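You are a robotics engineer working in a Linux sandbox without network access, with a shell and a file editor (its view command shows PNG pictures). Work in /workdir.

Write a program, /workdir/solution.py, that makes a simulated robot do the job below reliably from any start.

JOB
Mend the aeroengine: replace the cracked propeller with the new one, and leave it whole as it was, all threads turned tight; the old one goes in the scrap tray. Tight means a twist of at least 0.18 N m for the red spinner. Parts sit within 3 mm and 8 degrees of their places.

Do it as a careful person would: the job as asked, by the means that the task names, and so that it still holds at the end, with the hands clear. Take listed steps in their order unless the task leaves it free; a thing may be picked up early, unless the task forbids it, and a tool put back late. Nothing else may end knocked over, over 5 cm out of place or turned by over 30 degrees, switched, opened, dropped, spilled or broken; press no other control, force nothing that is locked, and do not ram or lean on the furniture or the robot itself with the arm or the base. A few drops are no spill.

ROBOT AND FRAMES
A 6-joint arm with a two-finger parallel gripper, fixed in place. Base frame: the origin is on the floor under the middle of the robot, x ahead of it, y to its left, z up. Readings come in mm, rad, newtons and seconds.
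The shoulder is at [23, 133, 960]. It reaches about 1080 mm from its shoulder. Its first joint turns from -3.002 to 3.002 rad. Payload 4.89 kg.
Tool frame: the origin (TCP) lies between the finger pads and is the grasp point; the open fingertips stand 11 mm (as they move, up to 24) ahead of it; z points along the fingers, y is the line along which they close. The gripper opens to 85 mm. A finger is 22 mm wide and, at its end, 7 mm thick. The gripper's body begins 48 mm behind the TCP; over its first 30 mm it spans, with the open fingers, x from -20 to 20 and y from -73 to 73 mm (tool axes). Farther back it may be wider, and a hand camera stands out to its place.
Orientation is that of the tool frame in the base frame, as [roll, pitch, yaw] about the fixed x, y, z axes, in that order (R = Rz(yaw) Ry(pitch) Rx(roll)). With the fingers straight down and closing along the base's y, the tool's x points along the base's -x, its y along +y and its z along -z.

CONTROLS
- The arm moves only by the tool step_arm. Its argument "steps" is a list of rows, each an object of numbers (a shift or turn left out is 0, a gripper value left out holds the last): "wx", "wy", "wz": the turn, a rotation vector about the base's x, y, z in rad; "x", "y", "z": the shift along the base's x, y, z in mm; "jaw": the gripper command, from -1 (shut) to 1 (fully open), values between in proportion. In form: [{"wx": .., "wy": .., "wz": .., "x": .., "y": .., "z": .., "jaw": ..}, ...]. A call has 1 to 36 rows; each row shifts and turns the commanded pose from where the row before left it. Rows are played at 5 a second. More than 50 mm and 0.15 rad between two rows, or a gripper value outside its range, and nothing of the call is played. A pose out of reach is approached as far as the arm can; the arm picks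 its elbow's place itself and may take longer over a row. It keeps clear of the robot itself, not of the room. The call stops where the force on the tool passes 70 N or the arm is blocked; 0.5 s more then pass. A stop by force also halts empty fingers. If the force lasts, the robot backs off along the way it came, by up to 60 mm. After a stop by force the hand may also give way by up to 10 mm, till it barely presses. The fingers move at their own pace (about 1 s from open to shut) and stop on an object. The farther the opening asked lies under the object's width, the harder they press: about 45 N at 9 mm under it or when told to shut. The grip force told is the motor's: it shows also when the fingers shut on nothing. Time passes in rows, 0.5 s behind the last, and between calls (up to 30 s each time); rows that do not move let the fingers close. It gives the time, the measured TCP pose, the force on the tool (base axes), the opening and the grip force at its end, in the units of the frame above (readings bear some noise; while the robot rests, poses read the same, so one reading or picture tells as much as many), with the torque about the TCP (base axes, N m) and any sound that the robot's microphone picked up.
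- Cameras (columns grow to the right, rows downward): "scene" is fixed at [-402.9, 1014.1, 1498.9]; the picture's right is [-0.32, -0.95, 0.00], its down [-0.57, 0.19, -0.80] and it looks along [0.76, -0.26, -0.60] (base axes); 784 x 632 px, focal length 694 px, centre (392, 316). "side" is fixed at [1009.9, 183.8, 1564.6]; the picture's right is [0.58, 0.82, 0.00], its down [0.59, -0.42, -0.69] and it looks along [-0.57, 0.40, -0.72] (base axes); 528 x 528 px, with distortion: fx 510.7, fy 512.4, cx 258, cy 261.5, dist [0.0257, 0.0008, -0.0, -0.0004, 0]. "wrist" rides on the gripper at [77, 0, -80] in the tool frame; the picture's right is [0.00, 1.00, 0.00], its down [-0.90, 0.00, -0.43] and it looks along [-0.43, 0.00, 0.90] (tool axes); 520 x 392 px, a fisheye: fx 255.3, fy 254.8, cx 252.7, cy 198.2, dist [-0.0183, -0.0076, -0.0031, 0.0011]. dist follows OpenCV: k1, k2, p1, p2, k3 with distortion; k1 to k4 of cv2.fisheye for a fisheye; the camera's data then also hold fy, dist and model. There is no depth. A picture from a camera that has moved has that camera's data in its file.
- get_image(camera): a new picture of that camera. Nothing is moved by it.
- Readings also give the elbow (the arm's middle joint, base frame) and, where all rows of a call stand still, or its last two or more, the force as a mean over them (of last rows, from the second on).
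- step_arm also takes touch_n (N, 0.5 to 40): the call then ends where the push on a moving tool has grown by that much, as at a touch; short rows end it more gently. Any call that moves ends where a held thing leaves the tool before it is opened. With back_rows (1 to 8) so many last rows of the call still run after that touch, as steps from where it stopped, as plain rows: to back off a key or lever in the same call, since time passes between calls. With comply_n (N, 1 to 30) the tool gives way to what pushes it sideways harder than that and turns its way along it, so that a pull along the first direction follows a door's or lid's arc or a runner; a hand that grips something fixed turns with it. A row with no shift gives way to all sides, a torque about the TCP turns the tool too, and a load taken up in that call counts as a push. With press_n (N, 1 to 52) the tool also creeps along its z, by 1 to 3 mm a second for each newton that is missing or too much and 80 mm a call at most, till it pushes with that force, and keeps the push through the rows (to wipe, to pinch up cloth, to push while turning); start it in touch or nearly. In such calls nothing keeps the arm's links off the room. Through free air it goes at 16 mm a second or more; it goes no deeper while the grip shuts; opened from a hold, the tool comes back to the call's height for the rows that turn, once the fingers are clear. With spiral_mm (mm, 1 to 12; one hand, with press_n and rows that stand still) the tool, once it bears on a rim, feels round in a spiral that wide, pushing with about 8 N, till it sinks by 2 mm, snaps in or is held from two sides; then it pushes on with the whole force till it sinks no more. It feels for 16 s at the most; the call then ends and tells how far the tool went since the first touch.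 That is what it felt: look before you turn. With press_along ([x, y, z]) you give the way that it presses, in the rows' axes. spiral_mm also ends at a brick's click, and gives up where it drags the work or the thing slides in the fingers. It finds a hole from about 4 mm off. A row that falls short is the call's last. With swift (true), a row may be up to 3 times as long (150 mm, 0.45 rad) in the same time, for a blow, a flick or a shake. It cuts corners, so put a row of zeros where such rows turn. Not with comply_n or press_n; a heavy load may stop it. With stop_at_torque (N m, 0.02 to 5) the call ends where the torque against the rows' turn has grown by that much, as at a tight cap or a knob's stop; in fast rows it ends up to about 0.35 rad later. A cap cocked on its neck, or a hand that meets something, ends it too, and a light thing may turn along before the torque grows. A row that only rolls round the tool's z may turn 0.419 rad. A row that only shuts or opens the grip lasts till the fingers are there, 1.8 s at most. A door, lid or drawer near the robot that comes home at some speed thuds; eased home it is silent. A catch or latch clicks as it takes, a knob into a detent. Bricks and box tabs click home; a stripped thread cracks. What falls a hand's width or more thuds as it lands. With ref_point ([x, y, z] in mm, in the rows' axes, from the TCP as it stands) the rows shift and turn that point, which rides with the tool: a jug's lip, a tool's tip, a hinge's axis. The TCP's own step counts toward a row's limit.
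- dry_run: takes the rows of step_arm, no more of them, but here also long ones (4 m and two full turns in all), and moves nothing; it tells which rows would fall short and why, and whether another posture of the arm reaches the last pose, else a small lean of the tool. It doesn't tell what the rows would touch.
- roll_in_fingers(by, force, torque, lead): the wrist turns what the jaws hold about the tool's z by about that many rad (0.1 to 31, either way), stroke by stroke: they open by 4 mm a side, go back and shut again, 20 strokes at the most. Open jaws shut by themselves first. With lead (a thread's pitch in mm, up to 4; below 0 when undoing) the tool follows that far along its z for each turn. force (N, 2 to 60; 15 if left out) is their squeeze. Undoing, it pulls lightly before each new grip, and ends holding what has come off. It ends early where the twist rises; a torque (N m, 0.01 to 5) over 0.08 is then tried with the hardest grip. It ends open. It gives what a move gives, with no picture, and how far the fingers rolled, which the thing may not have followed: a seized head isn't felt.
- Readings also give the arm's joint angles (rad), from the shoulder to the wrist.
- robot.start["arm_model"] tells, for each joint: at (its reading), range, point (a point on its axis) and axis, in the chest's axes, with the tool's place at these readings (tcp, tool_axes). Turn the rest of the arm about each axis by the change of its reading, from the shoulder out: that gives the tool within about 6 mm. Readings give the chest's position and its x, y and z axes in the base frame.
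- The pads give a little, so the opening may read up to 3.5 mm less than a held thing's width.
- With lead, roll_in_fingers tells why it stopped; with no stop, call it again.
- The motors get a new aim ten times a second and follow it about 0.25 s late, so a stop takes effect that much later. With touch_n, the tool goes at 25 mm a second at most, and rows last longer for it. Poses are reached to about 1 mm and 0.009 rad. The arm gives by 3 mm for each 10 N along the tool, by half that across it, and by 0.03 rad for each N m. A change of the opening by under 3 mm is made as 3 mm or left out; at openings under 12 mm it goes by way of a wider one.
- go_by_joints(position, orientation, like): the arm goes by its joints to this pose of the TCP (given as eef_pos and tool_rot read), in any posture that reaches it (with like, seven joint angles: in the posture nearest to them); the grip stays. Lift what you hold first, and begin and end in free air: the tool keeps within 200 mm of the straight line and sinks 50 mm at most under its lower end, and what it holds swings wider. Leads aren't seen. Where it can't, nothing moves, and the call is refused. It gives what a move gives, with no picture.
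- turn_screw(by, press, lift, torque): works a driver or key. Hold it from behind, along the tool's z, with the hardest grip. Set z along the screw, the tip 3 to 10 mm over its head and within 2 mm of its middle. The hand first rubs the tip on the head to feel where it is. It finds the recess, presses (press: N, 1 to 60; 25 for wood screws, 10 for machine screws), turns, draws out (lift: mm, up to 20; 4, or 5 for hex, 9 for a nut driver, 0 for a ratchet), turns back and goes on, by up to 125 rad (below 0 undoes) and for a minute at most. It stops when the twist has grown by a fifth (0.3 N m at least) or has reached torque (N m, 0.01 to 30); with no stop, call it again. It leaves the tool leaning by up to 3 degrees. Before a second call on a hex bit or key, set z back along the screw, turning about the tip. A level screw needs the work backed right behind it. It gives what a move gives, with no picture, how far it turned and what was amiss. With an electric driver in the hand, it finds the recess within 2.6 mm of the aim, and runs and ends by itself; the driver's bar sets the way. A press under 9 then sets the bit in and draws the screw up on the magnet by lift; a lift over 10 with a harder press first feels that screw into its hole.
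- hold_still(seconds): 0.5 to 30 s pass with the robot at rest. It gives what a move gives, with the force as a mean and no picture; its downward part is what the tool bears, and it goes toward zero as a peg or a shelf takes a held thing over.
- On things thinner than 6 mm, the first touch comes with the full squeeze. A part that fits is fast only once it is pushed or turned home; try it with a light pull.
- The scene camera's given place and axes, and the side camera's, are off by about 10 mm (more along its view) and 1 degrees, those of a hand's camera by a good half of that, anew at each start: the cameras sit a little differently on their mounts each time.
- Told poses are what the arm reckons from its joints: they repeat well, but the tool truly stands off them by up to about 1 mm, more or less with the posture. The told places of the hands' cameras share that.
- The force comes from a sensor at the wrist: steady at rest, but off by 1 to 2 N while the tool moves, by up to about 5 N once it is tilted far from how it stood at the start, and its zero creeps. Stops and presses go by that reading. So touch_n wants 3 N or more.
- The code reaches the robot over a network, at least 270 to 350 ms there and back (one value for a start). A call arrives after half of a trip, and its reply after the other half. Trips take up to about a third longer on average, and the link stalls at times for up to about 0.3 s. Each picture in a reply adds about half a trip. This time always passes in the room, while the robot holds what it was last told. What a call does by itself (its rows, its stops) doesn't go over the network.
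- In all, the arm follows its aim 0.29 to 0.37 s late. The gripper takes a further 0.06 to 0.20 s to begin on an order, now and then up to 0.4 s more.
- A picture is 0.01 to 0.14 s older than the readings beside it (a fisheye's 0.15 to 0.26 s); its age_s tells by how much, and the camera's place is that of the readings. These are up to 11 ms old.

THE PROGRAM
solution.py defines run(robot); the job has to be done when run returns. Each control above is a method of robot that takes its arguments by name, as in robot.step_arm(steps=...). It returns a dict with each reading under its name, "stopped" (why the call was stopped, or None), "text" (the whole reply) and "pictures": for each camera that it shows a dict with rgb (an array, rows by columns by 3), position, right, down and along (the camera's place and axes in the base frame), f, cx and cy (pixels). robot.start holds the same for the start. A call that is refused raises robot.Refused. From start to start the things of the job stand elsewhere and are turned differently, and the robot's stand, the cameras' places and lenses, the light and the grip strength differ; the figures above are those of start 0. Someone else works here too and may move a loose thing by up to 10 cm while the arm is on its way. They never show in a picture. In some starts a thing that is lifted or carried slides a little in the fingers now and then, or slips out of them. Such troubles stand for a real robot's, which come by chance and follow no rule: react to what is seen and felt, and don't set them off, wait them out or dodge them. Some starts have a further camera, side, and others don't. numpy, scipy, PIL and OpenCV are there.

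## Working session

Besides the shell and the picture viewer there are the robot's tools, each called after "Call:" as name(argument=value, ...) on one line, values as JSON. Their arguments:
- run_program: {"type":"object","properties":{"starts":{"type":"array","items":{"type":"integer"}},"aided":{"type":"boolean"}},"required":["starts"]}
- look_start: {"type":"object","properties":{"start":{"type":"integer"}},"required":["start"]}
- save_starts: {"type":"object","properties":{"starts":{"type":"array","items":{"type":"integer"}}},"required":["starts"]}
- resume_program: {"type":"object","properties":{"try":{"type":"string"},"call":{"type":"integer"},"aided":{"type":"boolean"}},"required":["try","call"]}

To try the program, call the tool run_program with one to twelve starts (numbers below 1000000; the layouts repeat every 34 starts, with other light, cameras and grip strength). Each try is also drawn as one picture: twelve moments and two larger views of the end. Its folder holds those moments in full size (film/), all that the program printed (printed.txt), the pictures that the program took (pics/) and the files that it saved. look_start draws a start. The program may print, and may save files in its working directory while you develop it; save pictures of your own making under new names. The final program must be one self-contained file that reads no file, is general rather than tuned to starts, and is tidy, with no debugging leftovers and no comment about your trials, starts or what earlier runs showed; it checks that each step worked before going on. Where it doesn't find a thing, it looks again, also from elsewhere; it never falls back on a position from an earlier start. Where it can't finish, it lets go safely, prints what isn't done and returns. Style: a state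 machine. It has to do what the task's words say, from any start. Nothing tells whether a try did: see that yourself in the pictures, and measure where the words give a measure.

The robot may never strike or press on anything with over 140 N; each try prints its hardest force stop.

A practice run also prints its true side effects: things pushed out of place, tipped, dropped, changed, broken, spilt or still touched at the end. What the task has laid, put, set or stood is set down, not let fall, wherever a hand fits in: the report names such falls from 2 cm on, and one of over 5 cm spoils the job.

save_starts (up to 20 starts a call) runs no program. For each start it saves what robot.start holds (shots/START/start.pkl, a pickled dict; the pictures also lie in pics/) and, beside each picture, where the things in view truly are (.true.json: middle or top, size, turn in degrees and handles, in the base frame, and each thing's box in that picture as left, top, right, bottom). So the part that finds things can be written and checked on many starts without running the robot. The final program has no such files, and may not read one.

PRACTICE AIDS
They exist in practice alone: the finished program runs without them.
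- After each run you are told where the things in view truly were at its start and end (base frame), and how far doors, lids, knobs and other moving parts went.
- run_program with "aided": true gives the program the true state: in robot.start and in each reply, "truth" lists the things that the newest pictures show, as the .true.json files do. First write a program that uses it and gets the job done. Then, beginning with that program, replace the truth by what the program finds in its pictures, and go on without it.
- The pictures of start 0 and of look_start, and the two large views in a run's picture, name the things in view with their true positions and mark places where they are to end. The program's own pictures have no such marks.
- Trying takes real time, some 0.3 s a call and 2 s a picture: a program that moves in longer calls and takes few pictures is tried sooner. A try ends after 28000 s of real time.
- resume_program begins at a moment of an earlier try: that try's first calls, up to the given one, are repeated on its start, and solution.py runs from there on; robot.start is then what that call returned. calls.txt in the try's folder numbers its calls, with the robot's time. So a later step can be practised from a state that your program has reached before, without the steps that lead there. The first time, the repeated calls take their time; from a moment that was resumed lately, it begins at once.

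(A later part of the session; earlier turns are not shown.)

View /workdir/runs/065_start2054/film.png

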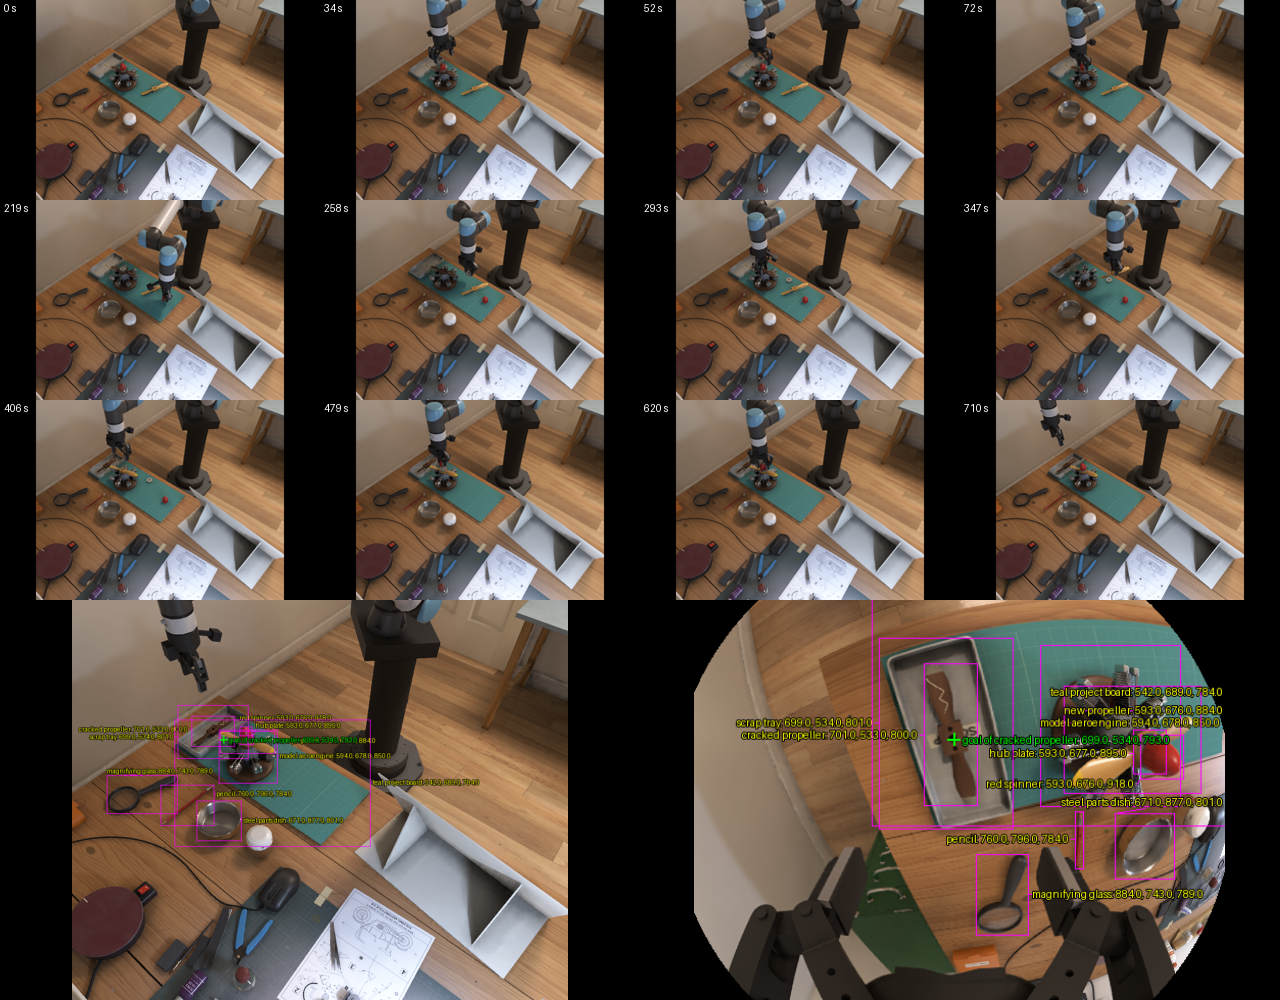

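Call:
run_program(starts=[3001,3004,3007,3010,3013,3016,3019,3022,3025,3028,3031,3033])

```text
start 3001: the program ran to its end; ended at 714 s after 236 calls; force stops 0; side effects: none; picture: runs/066_start3001/film.png
truly, at the start (base frame, mm): model aeroengine middle [566.0, 661.0, 850.0], turned -102.0 degrees; new propeller middle [406.0, 754.0, 796.0], turned 32.0 degrees; hub plate middle [564.0, 661.0, 895.0], turned -102.0 degrees; red spinner middle [564.0, 661.0, 918.0], turned -102.0 degrees; cracked propeller middle [564.0, 661.0, 884.0], turned -102.0 degrees; scrap tray top [750.0, 483.0, 793.0], turned -43.0 degrees
truly, at the end (base frame, mm): model aeroengine middle [566.0, 660.0, 850.0], turned -102.0 degrees; new propeller middle [564.0, 661.0, 884.0], turned 78.0 degrees; hub plate middle [564.0, 660.0, 895.0], turned -101.0 degrees; red spinner middle [564.0, 660.0, 918.0], turned 44.0 degrees; cracked propeller middle [751.0, 481.0, 800.0], turned -134.0 degrees; scrap tray top [750.0, 482.0, 793.0], turned -43.0 degrees; scrap tray middle [750.0, 482.0, 801.0], turned -43.0 degrees; teal project board middle [590.0, 633.0, 784.0], turned -43.0 degrees; pencil middle [795.0, 760.0, 784.0], turned 43.0 degrees; magnifying glass middle [919.0, 707.0, 789.0], turned 25.0 degrees; steel parts dish middle [707.0, 842.0, 801.0], turned -45.0 degrees
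truly, parts that move: timer dial turns from 0 (shut) to 355 (open) degrees: 0 at the start, 0 to 0 on the way, 0 at the end; right mouse button turns from 0 (shut) to 2 (open) degrees: -0 at the start, -0 to -0 on the way, -0 at the end; scroll wheel turns from 0 (shut) to 360 (open) degrees: 0 at the start, 0 to 0 on the way, 0 at the end; left mouse button turns from 0 (shut) to 2 (open) degrees: -0 at the start, -0 to -0 on the way, -0 at the end
Done: the new propeller is on, the spinner bore 0.35 N m, the old one is in the tray.

start 3004: the program ran to its end; ended at 672 s after 220 calls; force stops 0; side effects: none; picture: runs/066_start3004/film.png
truly, at the start (base frame, mm): model aeroengine middle [453.0, 661.0, 850.0], turned -64.0 degrees; new propeller middle [355.0, 754.0, 796.0], turned 43.0 degrees; hub plate middle [451.0, 661.0, 895.0], turned -64.0 degrees; red spinner middle [451.0, 661.0, 918.0], turned -64.0 degrees; cracked propeller middle [451.0, 661.0, 884.0], turned -64.0 degrees; scrap tray top [658.0, 428.0, 793.0], turned -47.0 degrees
truly, at the end (base frame, mm): model aeroengine middle [451.0, 661.0, 850.0], turned -66.0 degrees; new propeller middle [450.0, 660.0, 884.0], turned 115.0 degrees; hub plate middle [450.0, 660.0, 895.0], turned 145.0 degrees; red spinner middle [450.0, 660.0, 918.0], turned 59.0 degrees; cracked propeller middle [661.0, 426.0, 800.0], turned -137.0 degrees; scrap tray top [658.0, 428.0, 793.0], turned -47.0 degrees; scrap tray middle [658.0, 428.0, 801.0], turned -47.0 degrees; teal project board middle [508.0, 589.0, 784.0], turned -47.0 degrees; pencil middle [725.0, 689.0, 784.0], turned 43.0 degrees; magnifying glass middle [849.0, 636.0, 789.0], turned 25.0 degrees;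 steel parts dish middle [636.0, 771.0, 801.0], turned -45.0 degrees
truly, parts that move: timer dial turns from 0 (shut) to 355 (open) degrees: 0 at the start, 0 to 0 on the way, 0 at the end; right mouse button turns from 0 (shut) to 2 (open) degrees: -0 at the start, -0 to -0 on the way, -0 at the end; left mouse button turns from 0 (shut) to 2 (open) degrees: -0 at the start, -0 to -0 on the way, -0 at the end; scroll wheel turns from 0 (shut) to 360 (open) degrees: 0 at the start, 0 to 0 on the way, 0 at the end; tweezer leg turns from 0 (shut) to 6 (open) degrees: -0 at the start, -0 to -0 on the way, -0 at the end
Done: the new propeller is on, the spinner bore 0.32 N m, the old one is in the tray.

start 3007: the program ran to its end; ended at 740 s after 266 calls; force stops 0; side effects: none; picture: runs/066_start3007/film.png
truly, at the start (base frame, mm): model aeroengine middle [724.0, 587.0, 850.0], turned -54.0 degrees; new propeller middle [469.0, 747.0, 796.0], turned -132.0 degrees; hub plate middle [723.0, 586.0, 895.0], turned -54.0 degrees; red spinner middle [723.0, 586.0, 918.0], turned -54.0 degrees; cracked propeller middle [723.0, 586.0, 884.0], turned -54.0 degrees; scrap tray top [830.0, 467.0, 793.0], turned -45.0 degrees
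truly, at the end (base frame, mm): model aeroengine middle [724.0, 587.0, 850.0], turned -54.0 degrees; new propeller middle [722.0, 587.0, 884.0], turned -54.0 degrees; hub plate middle [723.0, 587.0, 895.0], turned -54.0 degrees; red spinner middle [723.0, 586.0, 918.0], turned 44.0 degrees; cracked propeller middle [833.0, 467.0, 800.0], turned 45.0 degrees; scrap tray top [830.0, 467.0, 793.0], turned -45.0 degrees; scrap tray middle [830.0, 467.0, 801.0], turned -45.0 degrees; teal project board middle [674.0, 622.0, 784.0], turned -45.0 degrees; pencil middle [902.0, 725.0, 784.0], turned 43.0 degrees; magnifying glass middle [1025.0, 672.0, 789.0], turned 25.0 degrees; steel parts dish middle [813.0, 806.0, 801.0], turned -45.0 degrees
truly, parts that move: timer dial turns from 0 (shut) to 355 (open) degrees: 0 at the start, 0 to 0 on the way, 0 at the end; right mouse button turns from 0 (shut) to 2 (open) degrees: -0 at the start, -0 to -0 on the way, -0 at the end; left mouse button turns from 0 (shut) to 2 (open) degrees: -0 at the start, -0 to -0 on the way, -0 at the end; scroll wheel turns from 0 (shut) to 360 (open) degrees: 0 at the start, 0 to 0 on the way, 0 at the end
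Done: the new propeller is on, the spinner bore 0.33 N m, the old one is in the tray.

start 3010: the program ran to its end; ended at 676 s after 245 calls; force stops 0; side effects: none; picture: runs/066_start3010/film.png
truly, at the start (base frame, mm): model aeroengine middle [593.0, 531.0, 850.0], turned -16.0 degrees; new propeller middle [503.0, 742.0, 796.0], turned -110.0 degrees; hub plate middle [593.0, 529.0, 895.0], turned -16.0 degrees; red spinner middle [593.0, 529.0, 918.0], turned -16.0 degrees; cracked propeller middle [593.0, 529.0, 884.0], turned -16.0 degrees; scrap tray top [770.0, 384.0, 793.0], turned -47.0 degrees
truly, at the end (base frame, mm): model aeroengine middle [593.0, 531.0, 850.0], turned -16.0 degrees; new propeller middle [592.0, 530.0, 884.0], turned 164.0 degrees; hub plate middle [592.0, 530.0, 895.0], turned -16.0 degrees; red spinner middle [592.0, 530.0, 918.0], turned 87.0 degrees; cracked propeller middle [771.0, 382.0, 800.0], turned 44.0 degrees; scrap tray top [769.0, 384.0, 793.0], turned -47.0 degrees; scrap tray middle [769.0, 384.0, 801.0], turned -47.0 degrees; teal project board middle [618.0, 544.0, 784.0], turned -47.0 degrees; pencil middle [831.0, 654.0, 784.0], turned 43.0 degrees; magnifying glass middle [954.0, 601.0, 789.0], turned 25.0 degrees; steel parts dish middle [742.0, 736.0, 801.0], turned -45.0 degrees
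truly, parts that move: timer dial turns from 0 (shut) to 355 (open) degrees: 0 at the start, 0 to 0 on the way, 0 at the end; right mouse button turns from 0 (shut) to 2 (open) degrees: -0 at the start, -0 to -0 on the way, -0 at the end; scroll wheel turns from 0 (shut) to 360 (open) degrees: 0 at the start, 0 to 0 on the way, 0 at the end; left mouse button turns from 0 (shut) to 2 (open) degrees: -0 at the start, -0 to -0 on the way, -0 at the end; tweezer leg turns from 0 (shut) to 6 (open) degrees: -0 at the start, -0 to -0 on the way, -0 at the end
Done: the new propeller is on, the spinner bore 0.33 N m, the old one is in the tray.

start 3013: the program ran to its end; ended at 608 s after 188 calls; force stops 0; side effects: none; picture: runs/066_start3013/film.png
truly, at the start (base frame, mm): model aeroengine middle [470.0, 608.0, 850.0], turned -88.0 degrees; new propeller middle [352.0, 712.0, 796.0], turned 30.0 degrees; hub plate middle [469.0, 608.0, 895.0], turned -88.0 degrees; red spinner middle [469.0, 608.0, 918.0], turned -88.0 degrees; cracked propeller middle [469.0, 608.0, 884.0], turned -88.0 degrees; scrap tray top [652.0, 426.0, 793.0], turned -46.0 degrees
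truly, at the end (base frame, mm): model aeroengine middle [470.0, 608.0, 850.0], turned -88.0 degrees; new propeller middle [469.0, 609.0, 884.0], turned 92.0 degrees; hub plate middle [469.0, 609.0, 895.0], turned -88.0 degrees; red spinner middle [469.0, 608.0, 918.0], turned 62.0 degrees; cracked propeller middle [654.0, 424.0, 800.0], turned -135.0 degrees; scrap tray top [652.0, 426.0, 793.0], turned -46.0 degrees; scrap tray middle [652.0, 426.0, 801.0], turned -46.0 degrees; teal project board middle [498.0, 583.0, 784.0], turned -46.0 degrees; pencil middle [725.0, 689.0, 784.0], turned 43.0 degrees; magnifying glass middle [849.0, 636.0, 789.0], turned 25.0 degrees; steel parts dish middle [636.0, 771.0, 801.0], turned -45.0 degrees
truly, parts that move: timer dial turns from 0 (shut) to 355 (open) degrees: 0 at the start, 0 to 0 on the way, 0 at the end; right mouse button turns from 0 (shut) to 2 (open) degrees: -0 at the start, -0 to -0 on the way, -0 at the end; left mouse button turns from 0 (shut) to 2 (open) degrees: -0 at the start, -0 to -0 on the way, -0 at the end; scroll wheel turns from 0 (shut) to 360 (open) degrees: 0 at the start, 0 to 0 on the way, 0 at the end
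Done: the new propeller is on, the spinner bore 0.34 N m, the old one is in the tray.

start 3016: the program ran to its end; ended at 645 s after 213 calls; force stops 0; side effects: none; picture: runs/066_start3016/film.png
truly, at the start (base frame, mm): model aeroengine middle [633.0, 550.0, 850.0], turned -63.0 degrees; new propeller middle [529.0, 689.0, 796.0], turned -111.0 degrees; hub plate middle [632.0, 549.0, 895.0], turned -63.0 degrees; red spinner middle [632.0, 549.0, 918.0], turned -63.0 degrees; cracked propeller middle [632.0, 549.0, 884.0], turned -63.0 degrees; scrap tray top [747.0, 405.0, 793.0], turned -45.0 degrees
truly, at the end (base frame, mm): model aeroengine middle [633.0, 550.0, 850.0], turned -63.0 degrees; new propeller middle [632.0, 550.0, 884.0], turned -63.0 degrees; hub plate middle [631.0, 549.0, 895.0], turned -81.0 degrees; red spinner middle [632.0, 549.0, 918.0], turned 50.0 degrees; cracked propeller middle [748.0, 405.0, 800.0], turned -134.0 degrees; scrap tray top [747.0, 405.0, 793.0], turned -45.0 degrees; scrap tray middle [747.0, 405.0, 801.0], turned -45.0 degrees; teal project board middle [591.0, 561.0, 784.0], turned -45.0 degrees; pencil middle [795.0, 689.0, 784.0], turned 43.0 degrees; magnifying glass middle [919.0, 636.0, 789.0], turned 25.0 degrees; steel parts dish middle [707.0, 771.0, 801.0], turned -45.0 degrees
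truly, parts that move: timer dial turns from 0 (shut) to 355 (open) degrees: 0 at the start, 0 to 0 on the way, 0 at the end; right mouse button turns from 0 (shut) to 2 (open) degrees: -0 at the start, -0 to -0 on the way, -0 at the end; left mouse button turns from 0 (shut) to 2 (open) degrees: -0 at the start, -0 to -0 on the way, -0 at the end; scroll wheel turns from 0 (shut) to 360 (open) degrees: 0 at the start, 0 to 0 on the way, 0 at the end; tweezer leg turns from 0 (shut) to 6 (open) degrees: -0 at the start, -0 to -0 on the way, -0 at the end; nipper handle turns from 0 (shut) to 18 (open) degrees: -0 at the start, -0 to -0 on the way, -0 at the end
Trouble in grasp: the part slipped out of the fingers.
Done: the new propeller is on, the spinner bore 0.48 N m, the old one is in the tray.

start 3019: the program ran to its end; ended at 613 s after 197 calls; force stops 0; side effects: none; picture: runs/066_start3019/film.png
truly, at the start (base frame, mm): model aeroengine middle [588.0, 532.0, 850.0], turned -47.0 degrees; new propeller middle [507.0, 712.0, 796.0], turned 164.0 degrees; hub plate middle [587.0, 531.0, 895.0], turned -47.0 degrees; red spinner middle [587.0, 531.0, 918.0], turned -47.0 degrees; cracked propeller middle [587.0, 531.0, 884.0], turned -47.0 degrees; scrap tray top [701.0, 374.0, 793.0], turned -48.0 degrees; scrap tray middle [701.0, 374.0, 801.0], turned -48.0 degrees; teal project board middle [554.0, 538.0, 784.0], turned -48.0 degrees
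truly, at the end (base frame, mm): model aeroengine middle [587.0, 532.0, 850.0], turned -48.0 degrees; new propeller middle [586.0, 531.0, 884.0], turned 132.0 degrees; hub plate middle [586.0, 531.0, 895.0], turned -49.0 degrees; red spinner middle [586.0, 531.0, 918.0], turned 59.0 degrees; cracked propeller middle [706.0, 375.0, 800.0], turned 42.0 degrees; scrap tray top [701.0, 374.0, 793.0], turned -48.0 degrees; scrap tray middle [701.0, 374.0, 801.0], turned -48.0 degrees; teal project board middle [554.0, 538.0, 784.0], turned -48.0 degrees; pencil middle [760.0, 654.0, 784.0], turned 43.0 degrees; magnifying glass middle [884.0, 601.0, 789.0], turned 25.0 degrees; steel parts dish middle [671.0, 736.0, 801.0], turned -45.0 degrees
truly, parts that move: timer dial turns from 0 (shut) to 355 (open) degrees: 0 at the start, 0 to 0 on the way, 0 at the end; right mouse button turns from 0 (shut) to 2 (open) degrees: -0 at the start, -0 to -0 on the way, -0 at the end; scroll wheel turns from 0 (shut) to 360 (open) degrees: 0 at the start, 0 to 0 on the way, 0 at the end; left mouse button turns from 0 (shut) to 2 (open) degrees: -0 at the start, -0 to -0 on the way, -0 at the end; nipper handle turns from 0 (shut) to 18 (open) degrees: -0 at the start, -0 to -0 on the way, -0 at the end
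Done: the new propeller is on, the spinner bore 0.41 N m, the old one is in the tray.

start 3022: the program ran to its end; ended at 595 s after 193 calls; force stops 0; side effects: none; picture: runs/066_start3022/film.png
truly, at the start (base frame, mm): model aeroengine middle [481.0, 576.0, 850.0], turned -82.0 degrees; new propeller middle [320.0, 692.0, 796.0], turned 27.0 degrees; hub plate middle [479.0, 576.0, 895.0], turned -82.0 degrees; red spinner middle [479.0, 576.0, 918.0], turned -82.0 degrees; cracked propeller middle [479.0, 576.0, 884.0], turned -82.0 degrees; scrap tray top [703.0, 393.0, 793.0], turned -45.0 degrees; teal project board middle [548.0, 548.0, 784.0], turned -45.0 degrees; scrap tray middle [703.0, 393.0, 801.0], turned -45.0 degrees
truly, at the end (base frame, mm): model aeroengine middle [480.0, 576.0, 850.0], turned -82.0 degrees; new propeller middle [479.0, 577.0, 884.0], turned 98.0 degrees; hub plate middle [479.0, 576.0, 895.0], turned -73.0 degrees; red spinner middle [479.0, 576.0, 918.0], turned 71.0 degrees; cracked propeller middle [705.0, 392.0, 800.0], turned -135.0 degrees; scrap tray top [703.0, 393.0, 793.0], turned -45.0 degrees; scrap tray middle [703.0, 393.0, 801.0], turned -45.0 degrees; teal project board middle [548.0, 548.0, 784.0], turned -45.0 degrees; pencil middle [760.0, 654.0, 784.0], turned 43.0 degrees; magnifying glass middle [884.0, 601.0, 789.0], turned 25.0 degrees; steel parts dish middle [671.0, 736.0, 801.0], turned -45.0 degrees
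truly, parts that move: timer dial turns from 0 (shut) to 355 (open) degrees: 0 at the start, 0 to 0 on the way, 0 at the end; right mouse button turns from 0 (shut) to 2 (open) degrees: -0 at the start, -0 to -0 on the way, -0 at the end; left mouse button turns from 0 (shut) to 2 (open) degrees: -0 at the start, -0 to -0 on the way, -0 at the end; scroll wheel turns from 0 (shut) to 360 (open) degrees: 0 at the start, 0 to 0 on the way, 0 at the end; tweezer leg turns from 0 (shut) to 6 (open) degrees: -0 at the start, -0 to -0 on the way, -0 at the end
Done: the new propeller is on, the spinner bore 0.31 N m, the old one is in the tray.

start 3025: the program ran to its end; ended at 778 s after 276 calls; force stops 0; side effects: none; picture: runs/066_start3025/film.png
truly, at the start (base frame, mm): model aeroengine middle [499.0, 643.0, 850.0], turned -57.0 degrees; new propeller middle [375.0, 747.0, 796.0], turned 26.0 degrees; hub plate middle [498.0, 642.0, 895.0], turned -57.0 degrees; red spinner middle [498.0, 642.0, 918.0], turned -57.0 degrees; cracked propeller middle [498.0, 642.0, 884.0], turned -57.0 degrees; scrap tray top [703.0, 463.0, 793.0], turned -46.0 degrees; teal project board middle [550.0, 620.0, 784.0], turned -46.0 degrees
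truly, at the end (base frame, mm): model aeroengine middle [500.0, 643.0, 850.0], turned -56.0 degrees; new propeller middle [499.0, 642.0, 884.0], turned 122.0 degrees; hub plate middle [499.0, 642.0, 895.0], turned -74.0 degrees; red spinner middle [498.0, 642.0, 918.0], turned 88.0 degrees; cracked propeller middle [706.0, 462.0, 800.0], turned -136.0 degrees; scrap tray top [703.0, 463.0, 793.0], turned -46.0 degrees; scrap tray middle [703.0, 463.0, 801.0], turned -46.0 degrees; teal project board middle [550.0, 621.0, 784.0], turned -46.0 degrees; magnifying glass middle [849.0, 707.0, 789.0], turned 25.0 degrees; pencil middle [725.0, 760.0, 784.0], turned 43.0 degrees; steel parts dish middle [636.0, 841.0, 801.0], turned -45.0 degrees
truly, parts that move: timer dial turns from 0 (shut) to 355 (open) degrees: 0 at the start, 0 to 0 on the way, 0 at the end; right mouse button turns from 0 (shut) to 2 (open) degrees: -0 at the start, -0 to -0 on the way, -0 at the end; left mouse button turns from 0 (shut) to 2 (open) degrees: -0 at the start, -0 to -0 on the way, -0 at the end; tweezer leg turns from 0 (shut) to 6 (open) degrees: -0 at the start, -0 to -0 on the way, -0 at the end; scroll wheel turns from 0 (shut) to 360 (open) degrees: 0 at the start, 0 to 0 on the way, 0 at the end; parts case lid turns from 0 (shut) to 115 (open) degrees: -0 at the start, -0 to -0 on the way, -0 at the end
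Done: the new propeller is on, the spinner bore 0.34 N m, the old one is in the tray.

start 3028: the program ran to its end; ended at 674 s after 228 calls; force stops 0; side effects: none; picture: runs/066_start3028/film.png
truly, at the start (base frame, mm): model aeroengine middle [630.0, 605.0, 850.0], turned 2.0 degrees; new propeller middle [377.0, 778.0, 796.0], turned 30.0 degrees; hub plate middle [630.0, 603.0, 895.0], turned 2.0 degrees; red spinner middle [630.0, 603.0, 918.0], turned 2.0 degrees; cracked propeller middle [630.0, 603.0, 884.0], turned 2.0 degrees; scrap tray top [760.0, 491.0, 793.0], turned -42.0 degrees
truly, at the end (base frame, mm): model aeroengine middle [630.0, 605.0, 850.0], turned 2.0 degrees; new propeller middle [630.0, 604.0, 884.0], turned 1.0 degrees; hub plate middle [630.0, 604.0, 895.0], turned 2.0 degrees; red spinner middle [630.0, 604.0, 918.0], turned 118.0 degrees; cracked propeller middle [764.0, 492.0, 800.0], turned 48.0 degrees; scrap tray top [760.0, 491.0, 793.0], turned -42.0 degrees; scrap tray middle [760.0, 491.0, 801.0], turned -42.0 degrees; teal project board middle [597.0, 639.0, 784.0], turned -42.0 degrees; pencil middle [795.0, 760.0, 784.0], turned 43.0 degrees; magnifying glass middle [919.0, 707.0, 789.0], turned 25.0 degrees; steel parts dish middle [707.0, 841.0, 801.0], turned -45.0 degrees
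truly, parts that move: timer dial turns from 0 (shut) to 355 (open) degrees: 0 at the start, 0 to 0 on the way, 0 at the end; right mouse button turns from 0 (shut) to 2 (open) degrees: -0 at the start, -0 to -0 on the way, -0 at the end; left mouse button turns from 0 (shut) to 2 (open) degrees: -0 at the start, -0 to -0 on the way, -0 at the end; scroll wheel turns from 0 (shut) to 360 (open) degrees: 0 at the start, 0 to 0 on the way, 0 at the end; parts case lid turns from 0 (shut) to 115 (open) degrees: -0 at the start, -0 to -0 on the way, -0 at the end
Done: the new propeller is on, the spinner bore 0.32 N m, the old one is in the tray.

start 3031: the program ran to its end; ended at 589 s after 188 calls; force stops 0; side effects: none; picture: runs/066_start3031/film.png
truly, at the start (base frame, mm): model aeroengine middle [603.0, 542.0, 850.0], turned -92.0 degrees; new propeller middle [474.0, 631.0, 796.0], turned 46.0 degrees; hub plate middle [601.0, 542.0, 895.0], turned -92.0 degrees; red spinner middle [601.0, 542.0, 918.0], turned -92.0 degrees; cracked propeller middle [601.0, 542.0, 884.0], turned -92.0 degrees; scrap tray top [792.0, 320.0, 793.0], turned -44.0 degrees
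truly, at the end (base frame, mm): model aeroengine middle [603.0, 542.0, 850.0], turned -93.0 degrees; new propeller middle [602.0, 543.0, 884.0], turned 87.0 degrees; hub plate middle [601.0, 542.0, 895.0], turned -93.0 degrees; red spinner middle [601.0, 542.0, 918.0], turned 53.0 degrees; cracked propeller middle [794.0, 320.0, 800.0], turned -135.0 degrees; scrap tray top [792.0, 320.0, 793.0], turned -44.0 degrees; scrap tray middle [792.0, 320.0, 801.0], turned -44.0 degrees; teal project board middle [635.0, 474.0, 784.0], turned -44.0 degrees; pencil middle [831.0, 583.0, 784.0], turned 43.0 degrees; magnifying glass middle [955.0, 530.0, 789.0], turned 25.0 degrees; steel parts dish middle [742.0, 665.0, 801.0], turned -45.0 degrees
truly, parts that move: timer dial turns from 0 (shut) to 355 (open) degrees: 0 at the start, 0 to 0 on the way, 0 at the end; right mouse button turns from 0 (shut) to 2 (open) degrees: -0 at the start, -0 to -0 on the way, -0 at the end; left mouse button turns from 0 (shut) to 2 (open) degrees: -0 at the start, -0 to -0 on the way, -0 at the end; scroll wheel turns from 0 (shut) to 360 (open) degrees: 0 at the start, 0 to 0 on the way, 0 at the end; turntable switch turns from 0 (shut) to 24 (open) degrees: -0 at the start, -0 to -0 on the way, -0 at the end; parts case lid turns from 0 (shut) to 115 (open) degrees: -0 at the start, -0 to -0 on the way, -0 at the end; tweezer leg turns from 0 (shut) to 6 (open) degrees: -0 at the start, -0 to -0 on the way, -0 at the end
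Done: the new propeller is on, the spinner bore 0.42 N m, the old one is in the tray.

start 3033: the program ran to its end; ended at 660 s after 220 calls; force stops 0; side effects: none; picture: runs/066_start3033/film.png
truly, at the start (base frame, mm): model aeroengine middle [442.0, 659.0, 850.0], turned -54.0 degrees; new propeller middle [344.0, 760.0, 796.0], turned 45.0 degrees; hub plate middle [440.0, 658.0, 895.0], turned -54.0 degrees; red spinner middle [440.0, 658.0, 918.0], turned -54.0 degrees; cracked propeller middle [440.0, 658.0, 884.0], turned -54.0 degrees; scrap tray top [658.0, 445.0, 793.0], turned -45.0 degrees
truly, at the end (base frame, mm): model aeroengine middle [442.0, 658.0, 850.0], turned -54.0 degrees; new propeller middle [440.0, 657.0, 884.0], turned 127.0 degrees; hub plate middle [440.0, 658.0, 895.0], turned -54.0 degrees; red spinner middle [440.0, 658.0, 918.0], turned 73.0 degrees; cracked propeller middle [660.0, 444.0, 800.0], turned -135.0 degrees; scrap tray top [658.0, 445.0, 793.0], turned -45.0 degrees; scrap tray middle [658.0, 445.0, 801.0], turned -45.0 degrees; teal project board middle [503.0, 601.0, 784.0], turned -45.0 degrees; pencil middle [725.0, 689.0, 784.0], turned 43.0 degrees; magnifying glass middle [849.0, 636.0, 789.0], turned 25.0 degrees; steel parts dish middle [636.0, 771.0, 801.0], turned -45.0 degrees; timer dial middle [537.0, 841.0, 828.0], turned to 0.0 degrees (shut 0.0, open 355.0)
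truly, parts that move: timer dial turns from 0 (shut) to 355 (open) degrees: 0 at the start, 0 to 0 on the way, 0 at the end; right mouse button turns from 0 (shut) to 2 (open) degrees: -0 at the start, -0 to -0 on the way, -0 at the end; left mouse button turns from 0 (shut) to 2 (open) degrees: -0 at the start, -0 to -0 on the way, -0 at the end; scroll wheel turns from 0 (shut) to 360 (open) degrees: 0 at the start, 0 to 0 on the way, 0 at the end; nipper handle turns from 0 (shut) to 18 (open) degrees: -0 at the start, -0 to -0 on the way, -0 at the end; tweezer leg turns from 0 (shut) to 6 (open) degrees: -0 at the start, -0 to -0 on the way, -0 at the end
Done: the new propeller is on, the spinner bore 0.35 N m, the old one is in the tray.
```

View /workdir/runs/066_start3016/film.png

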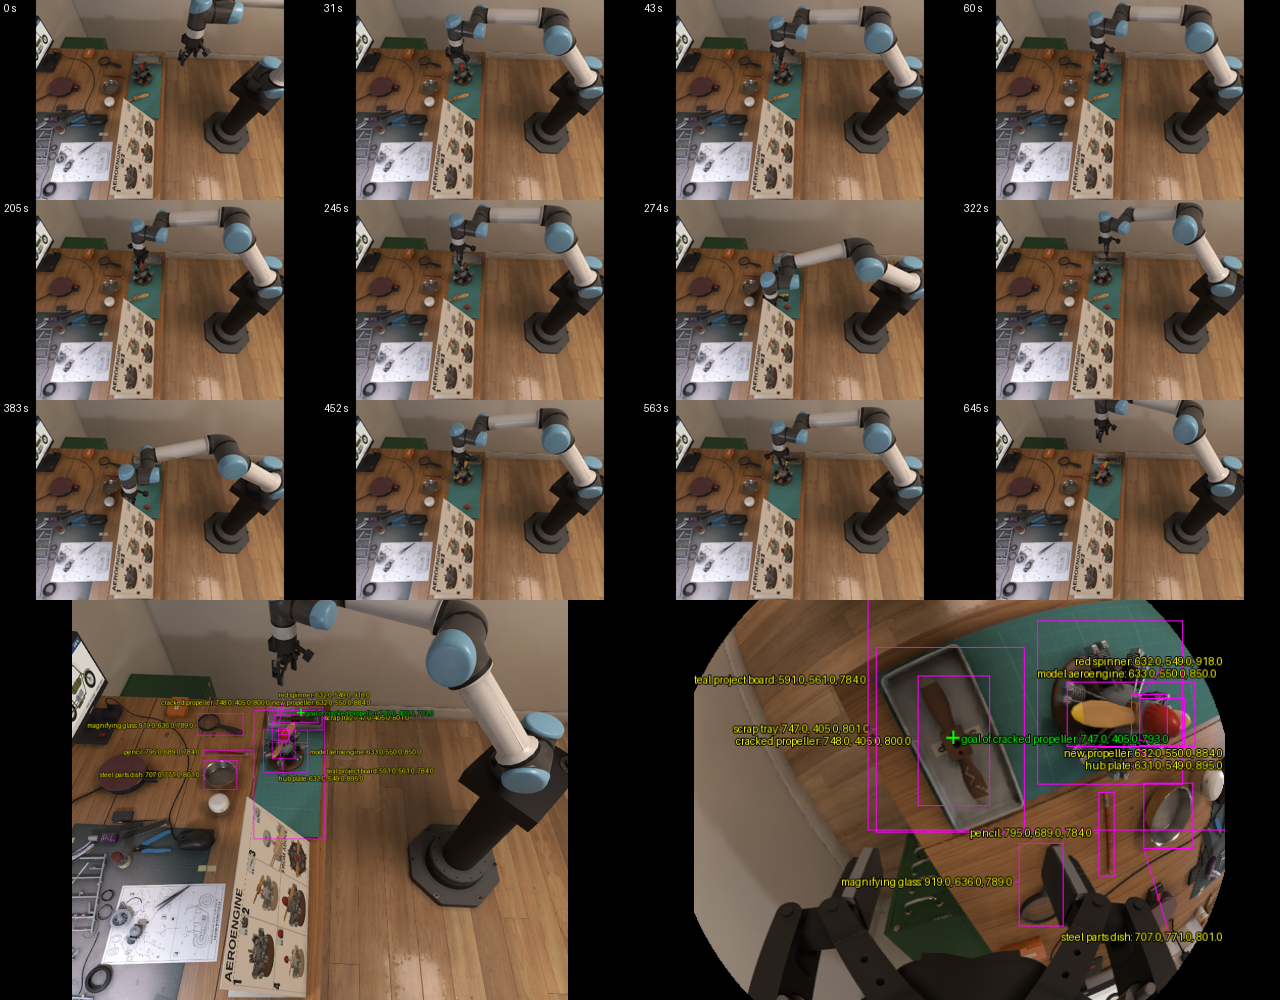

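```bash
cd /workdir && ls runs/066_start3004 && ls runs/066_start3004/pics | head -100 | tr '\n' ' ' && grep -n -i "plate" solution.py | head -80
```

```text
calls.txt
film
film.png
pics
printed.txt
solution.py
000_scene.json 000_scene.png 000_side.json 000_side.png 000_wrist.json 000_wrist.png 003_wrist.json 003_wrist.png 006_wrist.json 006_wrist.png 008_wrist.json 008_wrist.png 011_wrist.json 011_wrist.png 013_wrist.json 013_wrist.png 016_wrist.json 016_wrist.png 018_wrist.json 018_wrist.png 029_wrist.json 029_wrist.png 034_wrist.json 034_wrist.png 042_wrist.json 042_wrist.png 050_wrist.json 050_wrist.png 056_wrist.json 056_wrist.png 068_wrist.json 068_wrist.png 073_wrist.json 073_wrist.png 083_wrist.json 083_wrist.png 085_wrist.json 085_wrist.png 095_wrist.json 095_wrist.png 102_wrist.json 102_wrist.png 111_wrist.json 111_wrist.png 115_wrist.json 115_wrist.png 125_wrist.json 125_wrist.png 132_wrist.json 132_wrist.png 141_wrist.json 141_wrist.png 143_wrist.json 143_wrist.png 153_wrist.json 153_wrist.png 155_wrist.json 155_wrist.png 164_wrist.json 164_wrist.png 168_wrist.json 168_wrist.png 184_wrist.json 184_wrist.png 193_wrist.json 193_wrist.png 197_wrist.json 197_wrist.png 210_wrist.json 210_wrist.png 219_wrist.json 219_wrist.png 223_wrist.json 223_wrist.png 244_wrist.json 244_wrist.png 254_wrist.json 254_wrist.png 4:and the engine. A state machine takes spinner, hub plate and cracked propeller off, lays the propeller in the scrap
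5:tray, and mounts the new propeller, the plate and the spinner. Lengths are in mm, angles in rad.
334:PLATE_RADIUS, PLATE_HALF = 17.0, 4.5
396:def plate_model(eye):
397:    face = np.vstack([ring_edge(PLATE_RADIUS, PLATE_HALF, 36), ring_edge(4.3, PLATE_HALF, 14)])
504:PLATE = Kind("hub plate", plate_model, [(rings(8, 11, 14), GREY, 1), (rings(23), GREY, -1)], PLATE_HALF)
739:PLATE_CORE = np.vstack([ring(PLATE_RADIUS, z, 48) for z in np.linspace(-PLATE_HALF, PLATE_HALF, 10)])
744:HUB_PLATE = Part(PLATE, np.array([PLATE_RADIUS, PLATE_RADIUS, PLATE_HALF]), PLATE_CORE,
745:                 PLATE_CORE.reshape(-1, 48, 3)[::9, ::4].reshape(-1, 3), NEW_PROPELLER.seat + HUB_HALF[2] + PLATE_HALF)
747:                   SPINNER_SKIN.reshape(-1, 48, 3)[::2, ::4].reshape(-1, 3), HUB_PLATE.seat + PLATE_HALF + SPINNER_HALF)
748:MENDED = [NEW_PROPELLER, HUB_PLATE, RED_SPINNER]
773:        self.stack = {OLD_PROPELLER: 0.0, HUB_PLATE: 0.0, RED_SPINNER: 0.0}  # and how far each is above its seat
952:    elif part is HUB_PLATE:
1568:        if not engine_seen and station.tool.apart(self.world.engine) < PLATE_RADIUS:
1603:        """Slides a hemmed-in propeller or plate into the open with a fingertip."""
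1698:            self.let_go(max(arm.gap, 2 * PLATE_RADIUS + PLAYS[1]))
```

```bash
cd /workdir && python3 - <<'E'
from PIL import Image
names=['095','102','111','115','164','168','184','193','197','210','219','223']
W=Image.new('RGB',(520*3,392*4))
for i,n in enumerate(names):
    W.paste(Image.open(f'runs/066_start3004/pics/{n}_wrist.png').convert('RGB'),((i%3)*520,(i//3)*392))
W.save('/tmp/plate_sheet.png')
E
sed -n 1425,1741p solution.py; cat runs/066_start3016/calls.txt | sed -n 1,110p | cut -c1-150
```

```text
            guesses = mat_guesses(views, rough, (250, 250), levels)
            mat = guesses and fit_mat(views, likeliest_mat(views, guesses))
            if not mat or not arm.faces(mat):
                continue
            world.mat, arm.gains = mat, white_balance(views, mat)
            self.whole_mat = self.overview(mat, 0, world.level + 280)
            world.engine = find_fixture([self.whole_mat], world, ENGINE, None, 0.4)
            if world.engine:
                world.leaflet = find_leaflet([self.whole_mat], world)
                return self.measure
            arm.gains = np.ones(3)
        raise Trouble("the engine on its mat is not to be seen")

    def feel_spinner(self):
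        """Touches the spinner's tip with the shut fingers; returns how much higher it is than reckoned."""
        arm = self.arm
        top = self.world.seat(RED_SPINNER).place + SPINNER_HALF * UP
        above = arm.upright(top + 22 * UP)
        while arm.posture(above.backed(fingertip(0)))[0] < 4 * SPARE_REACH and above.tilt < 0.3:
            above = above.nudged([0, 0, 0, 0, -0.03, 0])
        self.travel(above.nudged([0, 3.5, -fingertip(0), 0, 0, 0]))
        arm.set_gap(0)
        if not arm.feel(44):
            raise Trouble("the spinner was not felt")
        rise = arm.tool.out([0, 0, fingertip(0)])[2] - top[2]
        arm.go(arm.tool.backed(8), 8)
        arm.set_gap(FULL_GAP)
        return rise

    def measure(self):
        arm, world = self.arm, self.world
        views = self.look_round()
        world.engine = find_fixture(views[-1:], world, ENGINE, world.engine, 0.4) or world.engine
        views.insert(0, self.whole_mat)
        arm.mount = calibrate(views, world, arm.mount, 10)
        rise = self.feel_spinner() * UP
        world.mat, world.engine = world.mat.shifted(rise), world.engine.shifted(rise)
        views.append(arm.look())
        arm.mount = calibrate(views, world, arm.mount, 0)
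        pin_angle = find_pin_angle(views, world)
        if pin_angle is None:
            raise Trouble("the cracked propeller is not to be seen on the engine")
        world.pin_angle, world.leaflet = pin_angle, find_leaflet(views, world)
        world.tray = find_fixture(views[:1], world, TRAY, None, 0.45)
        self.measured = True
        return self.choose

    def refresh(self, view):
        """Follows whatever the picture shows; anything loose may have been moved."""
        world = self.world
        engine = find_fixture([view], world, ENGINE, world.engine, 0.45) if view.shows(world.engine) else None
        world.engine = engine or world.engine
        if world.tray and view.shows(world.tray):
            world.tray = find_fixture([view], world, TRAY, world.tray, 0.45) or world.tray
        world.leaflet = world.leaflet or find_leaflet([view], world)
        for part, last in list(world.loose.items()):
            pose = find_loose(view, world, part) if view.shows(last) else None
            if pose:
                world.loose[part] = pose
            elif part is self.part:
                world.forget(part)
        return engine is not None

    def choose(self):
        world, plan = self.world, self.plan
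        top = next(reversed(world.stack), None)
        missing = next((part for part in PARTS if world.pose_of(part) is None), None)
        if missing or world.tray is None:
            self.part = missing if world.tray else None
            return self.find
        unseated = top and (not self.tight if top is RED_SPINNER else world.stack[top] > SEAT_PLAY)
        awkward = NEW_PROPELLER in world.loose and not plan.square_grasp(NEW_PROPELLER)
        if awkward and (not world.stack or plan.grasp(NEW_PROPELLER) or plan.dragging(NEW_PROPELLER)):
            self.part = NEW_PROPELLER  # it is laid out handily first, if need be once the engine is bare
        elif OLD_PROPELLER in world.stack or unseated:
            self.part = top
        else:
            self.part = world.wanted if self.scrapped else OLD_PROPELLER
        self.part = plan.in_the_way(self.part) or self.part
        return self.grasp if self.part else self.inspect

    def find(self):
        """Looks for a missing part, or the tray, all along the mat and from several sides."""
        world, part = self.world, self.part
        places = [world.mat.out([x, 0, 0]) for x in (220, 70, -80, -230)]
        if part:
            places.sort(key=lambda place: np.linalg.norm(place - self.arm.tool.place))
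        self.arm.set_gap(FULL_GAP)
        for roll, area in ((0, WORK_AREA), (1.4, WORK_AREA + 70), (-1.4, WORK_AREA + 140)):
            views = []
            for place in places:
                views.append(self.look_at(place, 175, roll))
                self.refresh(views[-1])
                if self.spot(views[-1], area, SURE):
                    return self.choose
            if any(self.spot(view, area, LIKELY) for view in views):
                return self.choose
            pose = part in self.lifted and find_fallen(self.look_round(), world, part)
            if pose:
                world.loose[part] = pose
                return self.choose
        raise Trouble(f"the {part.kind.name if part else TRAY.name} is not to be seen")

    def spot(self, view, area, least):
        """Tells whether the picture shows what is missing, lying about or on the shaft."""
        world, part = self.world, self.part
        if part is None:
            world.tray = find_fixture([view], world, TRAY, None, 0.45)
            return world.tray is not None
        pose = find_loose(view, world, part, area, least)
        if pose:
            world.loose[part] = pose
        elif view.shows(world.engine) and all(other.seat < part.seat for other in world.stack):
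            above = find_on_shaft(view, world, part)
            if above is not None:
                world.stack[part] = above
        return world.pose_of(part) is not None

    def approach(self, plan, hover):
        """Goes over the planned station and looks, until the plan holds still or has been mended thrice."""
        arm, station = self.arm, plan()
        for looks_left in (3, 2, 1, 0):
            if station is None:
                self.world.loose.pop(self.part, None)  # it is looked for anew
                raise Trouble(f"the hand has no room for the {self.part.kind.name}")
            if self.grip is None and abs(arm.gap - station.opening) > 3:
                arm.set_gap(station.opening)
            self.travel(hover(station.tool))
            if looks_left:
                self.look_again(station)
                before, station = station, plan()
                if station and station.matches(before):
                    break
        arm.settle(hover(station.tool))
        return station

    def look_again(self, station):
        view = self.arm.look()
        if self.grip is not None:
            self.follow_grip(view)
        engine_seen = self.refresh(view)
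        if self.grip is None and self.world.pose_of(self.part) is None:
            raise Trouble(f"the {self.part.kind.name} is gone from its place")
        if not engine_seen and station.tool.apart(self.world.engine) < PLATE_RADIUS:
            raise Trouble("the engine is gone from its place")

    def follow_grip(self, view):
        grip = find_in_hand(view, self.arm.tool, self.part, self.grip)
        self.grip = grip or self.grip
        self.held_well = grip is not None and grip.tilt < SQUARE and abs(grip.place[0]) < 9 and \
            grip.place[2] < fingertip(self.arm.gap) + 0.5

    def grasp(self):
        arm, world, part = self.arm, self.world, self.part
        if part in world.loose and part is not RED_SPINNER and self.plan.grasp(part) is None:
            return self.drag
        station = self.approach(lambda: self.plan.grasp(part), lambda tool: arm.behind(tool, APPROACH))
        if arm.move(station.tool, 5, touch_n=6) and np.linalg.norm(station.tool.place - arm.tool.place) > 3:
            raise Trouble(f"the fingers met something beside the {part.kind.name}")
        grip = arm.tool.inverse() @ world.pose_of(part)
        if part is RED_SPINNER and part in world.stack:
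            self.twist = 0.0
            if not any("come off" in arm.roll(-1, 30, torque) for torque in (0.4, 0.6)):
                raise Trouble("the spinner does not come off")
        by_blade = abs(grip.into([0, 0, fingertip(0)])[0]) > BLADE[1, 0]
        on_edge = abs(grip.axes[1, 2]) > 0.7
        if not arm.close(*(BLADE_WIDTHS if by_blade else [2 * part.half[2 if on_edge else 1]])):
            raise Trouble(f"the fingers missed the {part.kind.name}")
        self.grip = grip
        self.scrapped &= part is not OLD_PROPELLER
        self.lifted.add(part)
        world.forget(part)
        arm.draw_back(APPROACH)
        self.grip = squeezed(grip, by_blade and arm.gap < np.mean(BLADE_WIDTHS))
        self.follow_grip(arm.look())
        return self.deliver

    def drag(self):
        """Slides a hemmed-in propeller or plate into the open with a fingertip."""
        arm, part = self.arm, self.part
        station = self.approach(lambda: self.plan.dragging(part), lambda tool: arm.behind(tool, APPROACH))
        arm.go(station.tool.shifted(8 * UP), 5, touch_n=5)
        if not arm.feel(16):
            raise Trouble(f"the fingertip missed the {part.kind.name}")
        arm.go(arm.tool.shifted(station.slide), 5, press_n=6, press_along=[0, 0, -1])
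        self.world.loose[part] = self.world.loose[part].shifted(station.slide)
        arm.go(arm.tool.shifted(15 * UP), 5)
        arm.draw_back(APPROACH)
        self.refresh(arm.look())
        return self.choose

    def deliver(self):
        return self.mount if self.part is self.world.wanted and self.scrapped and self.held_well else self.set_down

    def let_go(self, opening):
        self.arm.set_gap(opening)
        self.grip = None

    def set_down(self):
        arm, world, part = self.arm, self.world, self.part
        station = self.approach(lambda: self.plan.laying(part, self.grip), lambda tool: arm.behind(tool, APPROACH))
        arm.go(station.tool.shifted(14 * UP), 5, touch_n=5)
        if not arm.feel(30):
            raise Trouble(f"the {part.kind.name} met no ground")
        world.loose[part] = world.resting(part, arm.tool @ self.grip)
        sink = abs(arm.tool.axes[2, 1]) * (station.opening - arm.gap) / 2
        if sink > 2:  # the lower finger of a leaning hand needs room to open
            arm.go(arm.tool.shifted((sink - 1) * UP), 5)
        self.let_go(station.opening)
        arm.draw_back(APPROACH)
        self.refresh(arm.look())
        if part is OLD_PROPELLER:
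            self.scrapped = world.in_tray(part)
        return self.choose

    def mount(self):
        arm, world, part = self.arm, self.world, self.part
        clear = SHAFT_TOP + 14 - (part.seat - part.half[2])
        station = self.approach(lambda: self.plan.mounting(part, self.grip), lambda tool: tool.shifted(clear * UP))
        if not self.held_well:
            return self.set_down
        seated = station.tool.place[2] + (THREAD_LENGTH if part is RED_SPINNER else 0.0)
        if not arm.feel(clear + 6):
            raise Trouble(f"the {part.kind.name} missed the shaft")
        for attempt in range(5):
            if arm.tool.place[2] < seated + SEAT_PLAY:
                break
            if attempt == 4 or arm.tool.apart(station.tool) > 6:
                raise Trouble(f"the {part.kind.name} does not go down the shaft")
            arm.stay(press_n=8, spiral_mm=4)
        if part is RED_SPINNER:
            return self.tighten
        world.stack[part] = 0.0
        self.let_go(station.opening)
        arm.draw_back(APPROACH)
        return self.choose

    def tighten(self):
        """Runs the spinner down with a light grip, then turns it tight with the wrist."""
        arm, world = self.arm, self.world
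        self.grip, world.stack[RED_SPINNER] = None, 0.0
        for _ in range(5):
            station = self.plan.grasp(RED_SPINNER)
            if station is None or "twist" not in arm.roll(1, 10, 0.06):
                break
            arm.go(station.tool, 14, touch_n=6)
            self.twist = arm.twist(2 * SPINNER_RADIUS, TWIST_AIM)
            self.let_go(station.opening)
            if self.tight:
                arm.draw_back(APPROACH)
                return self.choose
        raise Trouble("the spinner does not get tight")

    def inspect(self):
        """The stack is as high as it was, and the cracked propeller lies in the tray."""
        world = self.world
        self.refresh(self.look_at(world.engine.place, 205))
        if abs(self.feel_spinner()) > SEAT_PLAY:
            self.twist = 0.0
            raise Trouble("the spinner is not home")
        self.part = OLD_PROPELLER
        self.refresh(self.look_at(world.tray.place, 205))
        self.scrapped = world.in_tray(OLD_PROPELLER)
        if not self.scrapped:
            raise Trouble("the cracked propeller is not in the tray")
        print(f"Done: the new propeller is on, the spinner bore {self.twist:.2f} N m, the old one is in the tray.")
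        return None

    def recover(self):
        """Backs off and looks at how things stand."""
        arm, world = self.arm, self.world
        arm.stay(6)
        if self.grip is None or not arm.held:
            self.let_go(max(arm.gap, 2 * PLATE_RADIUS + PLAYS[1]))
        if world.engine and arm.tool.place[2] < world.level + SHAFT_TOP + APPROACH:
            arm.draw_back(self.plan.retreat())
        if not self.measured:
            return self.survey
        self.part = self.part if self.grip else None
        self.refresh(self.look_at((world.tray if self.part is OLD_PROPELLER else world.engine).place, 205))
        return self.deliver if self.grip else self.choose

    def seek_free_place(self):
        station = self.plan.parking(self.part, self.grip)
        if station:
            self.travel(self.arm.behind(station.tool, APPROACH))

    def give_up(self):
        """Sets down what the hand holds, opens it and says what is left to do."""
        arm, world = self.arm, self.world
        steps = [self.seek_free_place, lambda: arm.feel(200)] if self.grip else []
        for step in steps + [lambda: self.let_go(arm.gap + PLAYS[1]), lambda: arm.draw_back(APPROACH)]:
            try:
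                step()
            except self.mishaps as trouble:
                print(f"Trouble in letting go: {trouble}.")
        undone = [f"mounting the {part.kind.name}" for part in MENDED
                  if OLD_PROPELLER in world.stack or world.stack.get(part, np.inf) > SEAT_PLAY]
        undone += [] if self.tight else ["tightening the spinner"]
        undone += [] if self.scrapped else ["scrapping the cracked propeller"]
        print("Not done:", ", ".join(undone) or "the last check")


def run(robot):
    job = Job(robot)
    state, troubles = job.survey, 0
    for _ in range(MOST_STEPS):
        try:
            state = state()
        except job.mishaps as trouble:
            print(f"Trouble in {state.__name__}: {trouble}.")
            state, troubles = job.recover, troubles + 1
        if state is None:
            return
        if troubles > MOST_TROUBLES:
            break
    job.give_up()
1 1.1 s step_arm
2 2.3 s step_arm
3 2.6 s get_image
4 12.8 s step_arm
5 13.1 s get_image
6 15.9 s step_arm
7 16.2 s get_image
8 20.8 s step_arm
9 21.1 s get_image
10 25.3 s step_arm
11 25.6 s get_image
12 31.4 s step_arm
13 31.8 s get_image
14 35.3 s step_arm
15 35.6 s get_image
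16 37.4 s step_arm
17 39.8 s step_arm
18 41.0 s step_arm
19 43.4 s step_arm
20 44.9 s step_arm
21 47.3 s step_arm
22 48.5 s step_arm
23 48.8 s get_image
24 50.9 s step_arm
25 52.0 s step_arm
26 53.8 s step_arm
27 54.1 s get_image
28 56.8 s step_arm
29 58.0 s step_arm
30 59.6 s step_arm
31 60.0 s get_image
32 61.6 s step_arm
33 63.0 s step_arm
34 64.3 s step_arm
35 67.9 s step_arm
36 139.7 s roll_in_fingers
37 204.8 s roll_in_fingers
38 206.0 s step_arm
39 207.2 s step_arm
40 210.7 s step_arm
41 211.1 s get_image
42 215.0 s step_arm
43 215.3 s get_image
44 217.4 s step_arm
45 218.8 s step_arm
46 220.1 s step_arm
47 223.1 s step_arm
48 225.9 s step_arm
49 227.5 s step_arm
50 228.6 s step_arm
51 232.2 s step_arm
52 232.5 s get_image
53 234.6 s step_arm
54 235.7 s step_arm
55 240.6 s step_arm
56 240.9 s get_image
57 242.5 s step_arm
58 243.9 s step_arm
59 245.2 s step_arm
60 248.6 s step_arm
61 250.3 s step_arm
62 251.5 s step_arm
63 255.1 s step_arm
64 255.4 s get_image
65 259.7 s step_arm
66 260.0 s get_image
67 262.0 s step_arm
68 263.4 s step_arm
69 264.8 s step_arm
70 267.7 s step_arm
71 270.6 s step_arm
72 272.6 s step_arm
73 273.9 s step_arm
74 277.3 s step_arm
75 277.6 s get_image
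76 279.4 s step_arm
77 280.5 s step_arm
78 282.3 s step_arm
79 285.5 s step_arm
80 286.8 s step_arm
81 287.1 s get_image
82 288.8 s step_arm
83 290.2 s step_arm
84 291.6 s step_arm
85 295.2 s step_arm
86 296.9 s step_arm
87 298.1 s step_arm
88 301.7 s step_arm
89 302.0 s get_image
90 305.5 s step_arm
91 305.8 s get_image
92 307.6 s step_arm
93 309.0 s step_arm
94 310.4 s step_arm
95 313.3 s step_arm
96 316.1 s step_arm
97 317.6 s step_arm
98 318.8 s step_arm
99 322.4 s step_arm
100 322.7 s get_image
101 326.3 s step_arm
102 329.9 s step_arm
103 331.6 s step_arm
104 331.9 s get_image
105 333.5 s step_arm
106 334.9 s step_arm
107 336.3 s step_arm
108 339.6 s step_arm
109 341.2 s step_arm
110 342.4 s step_arm
```

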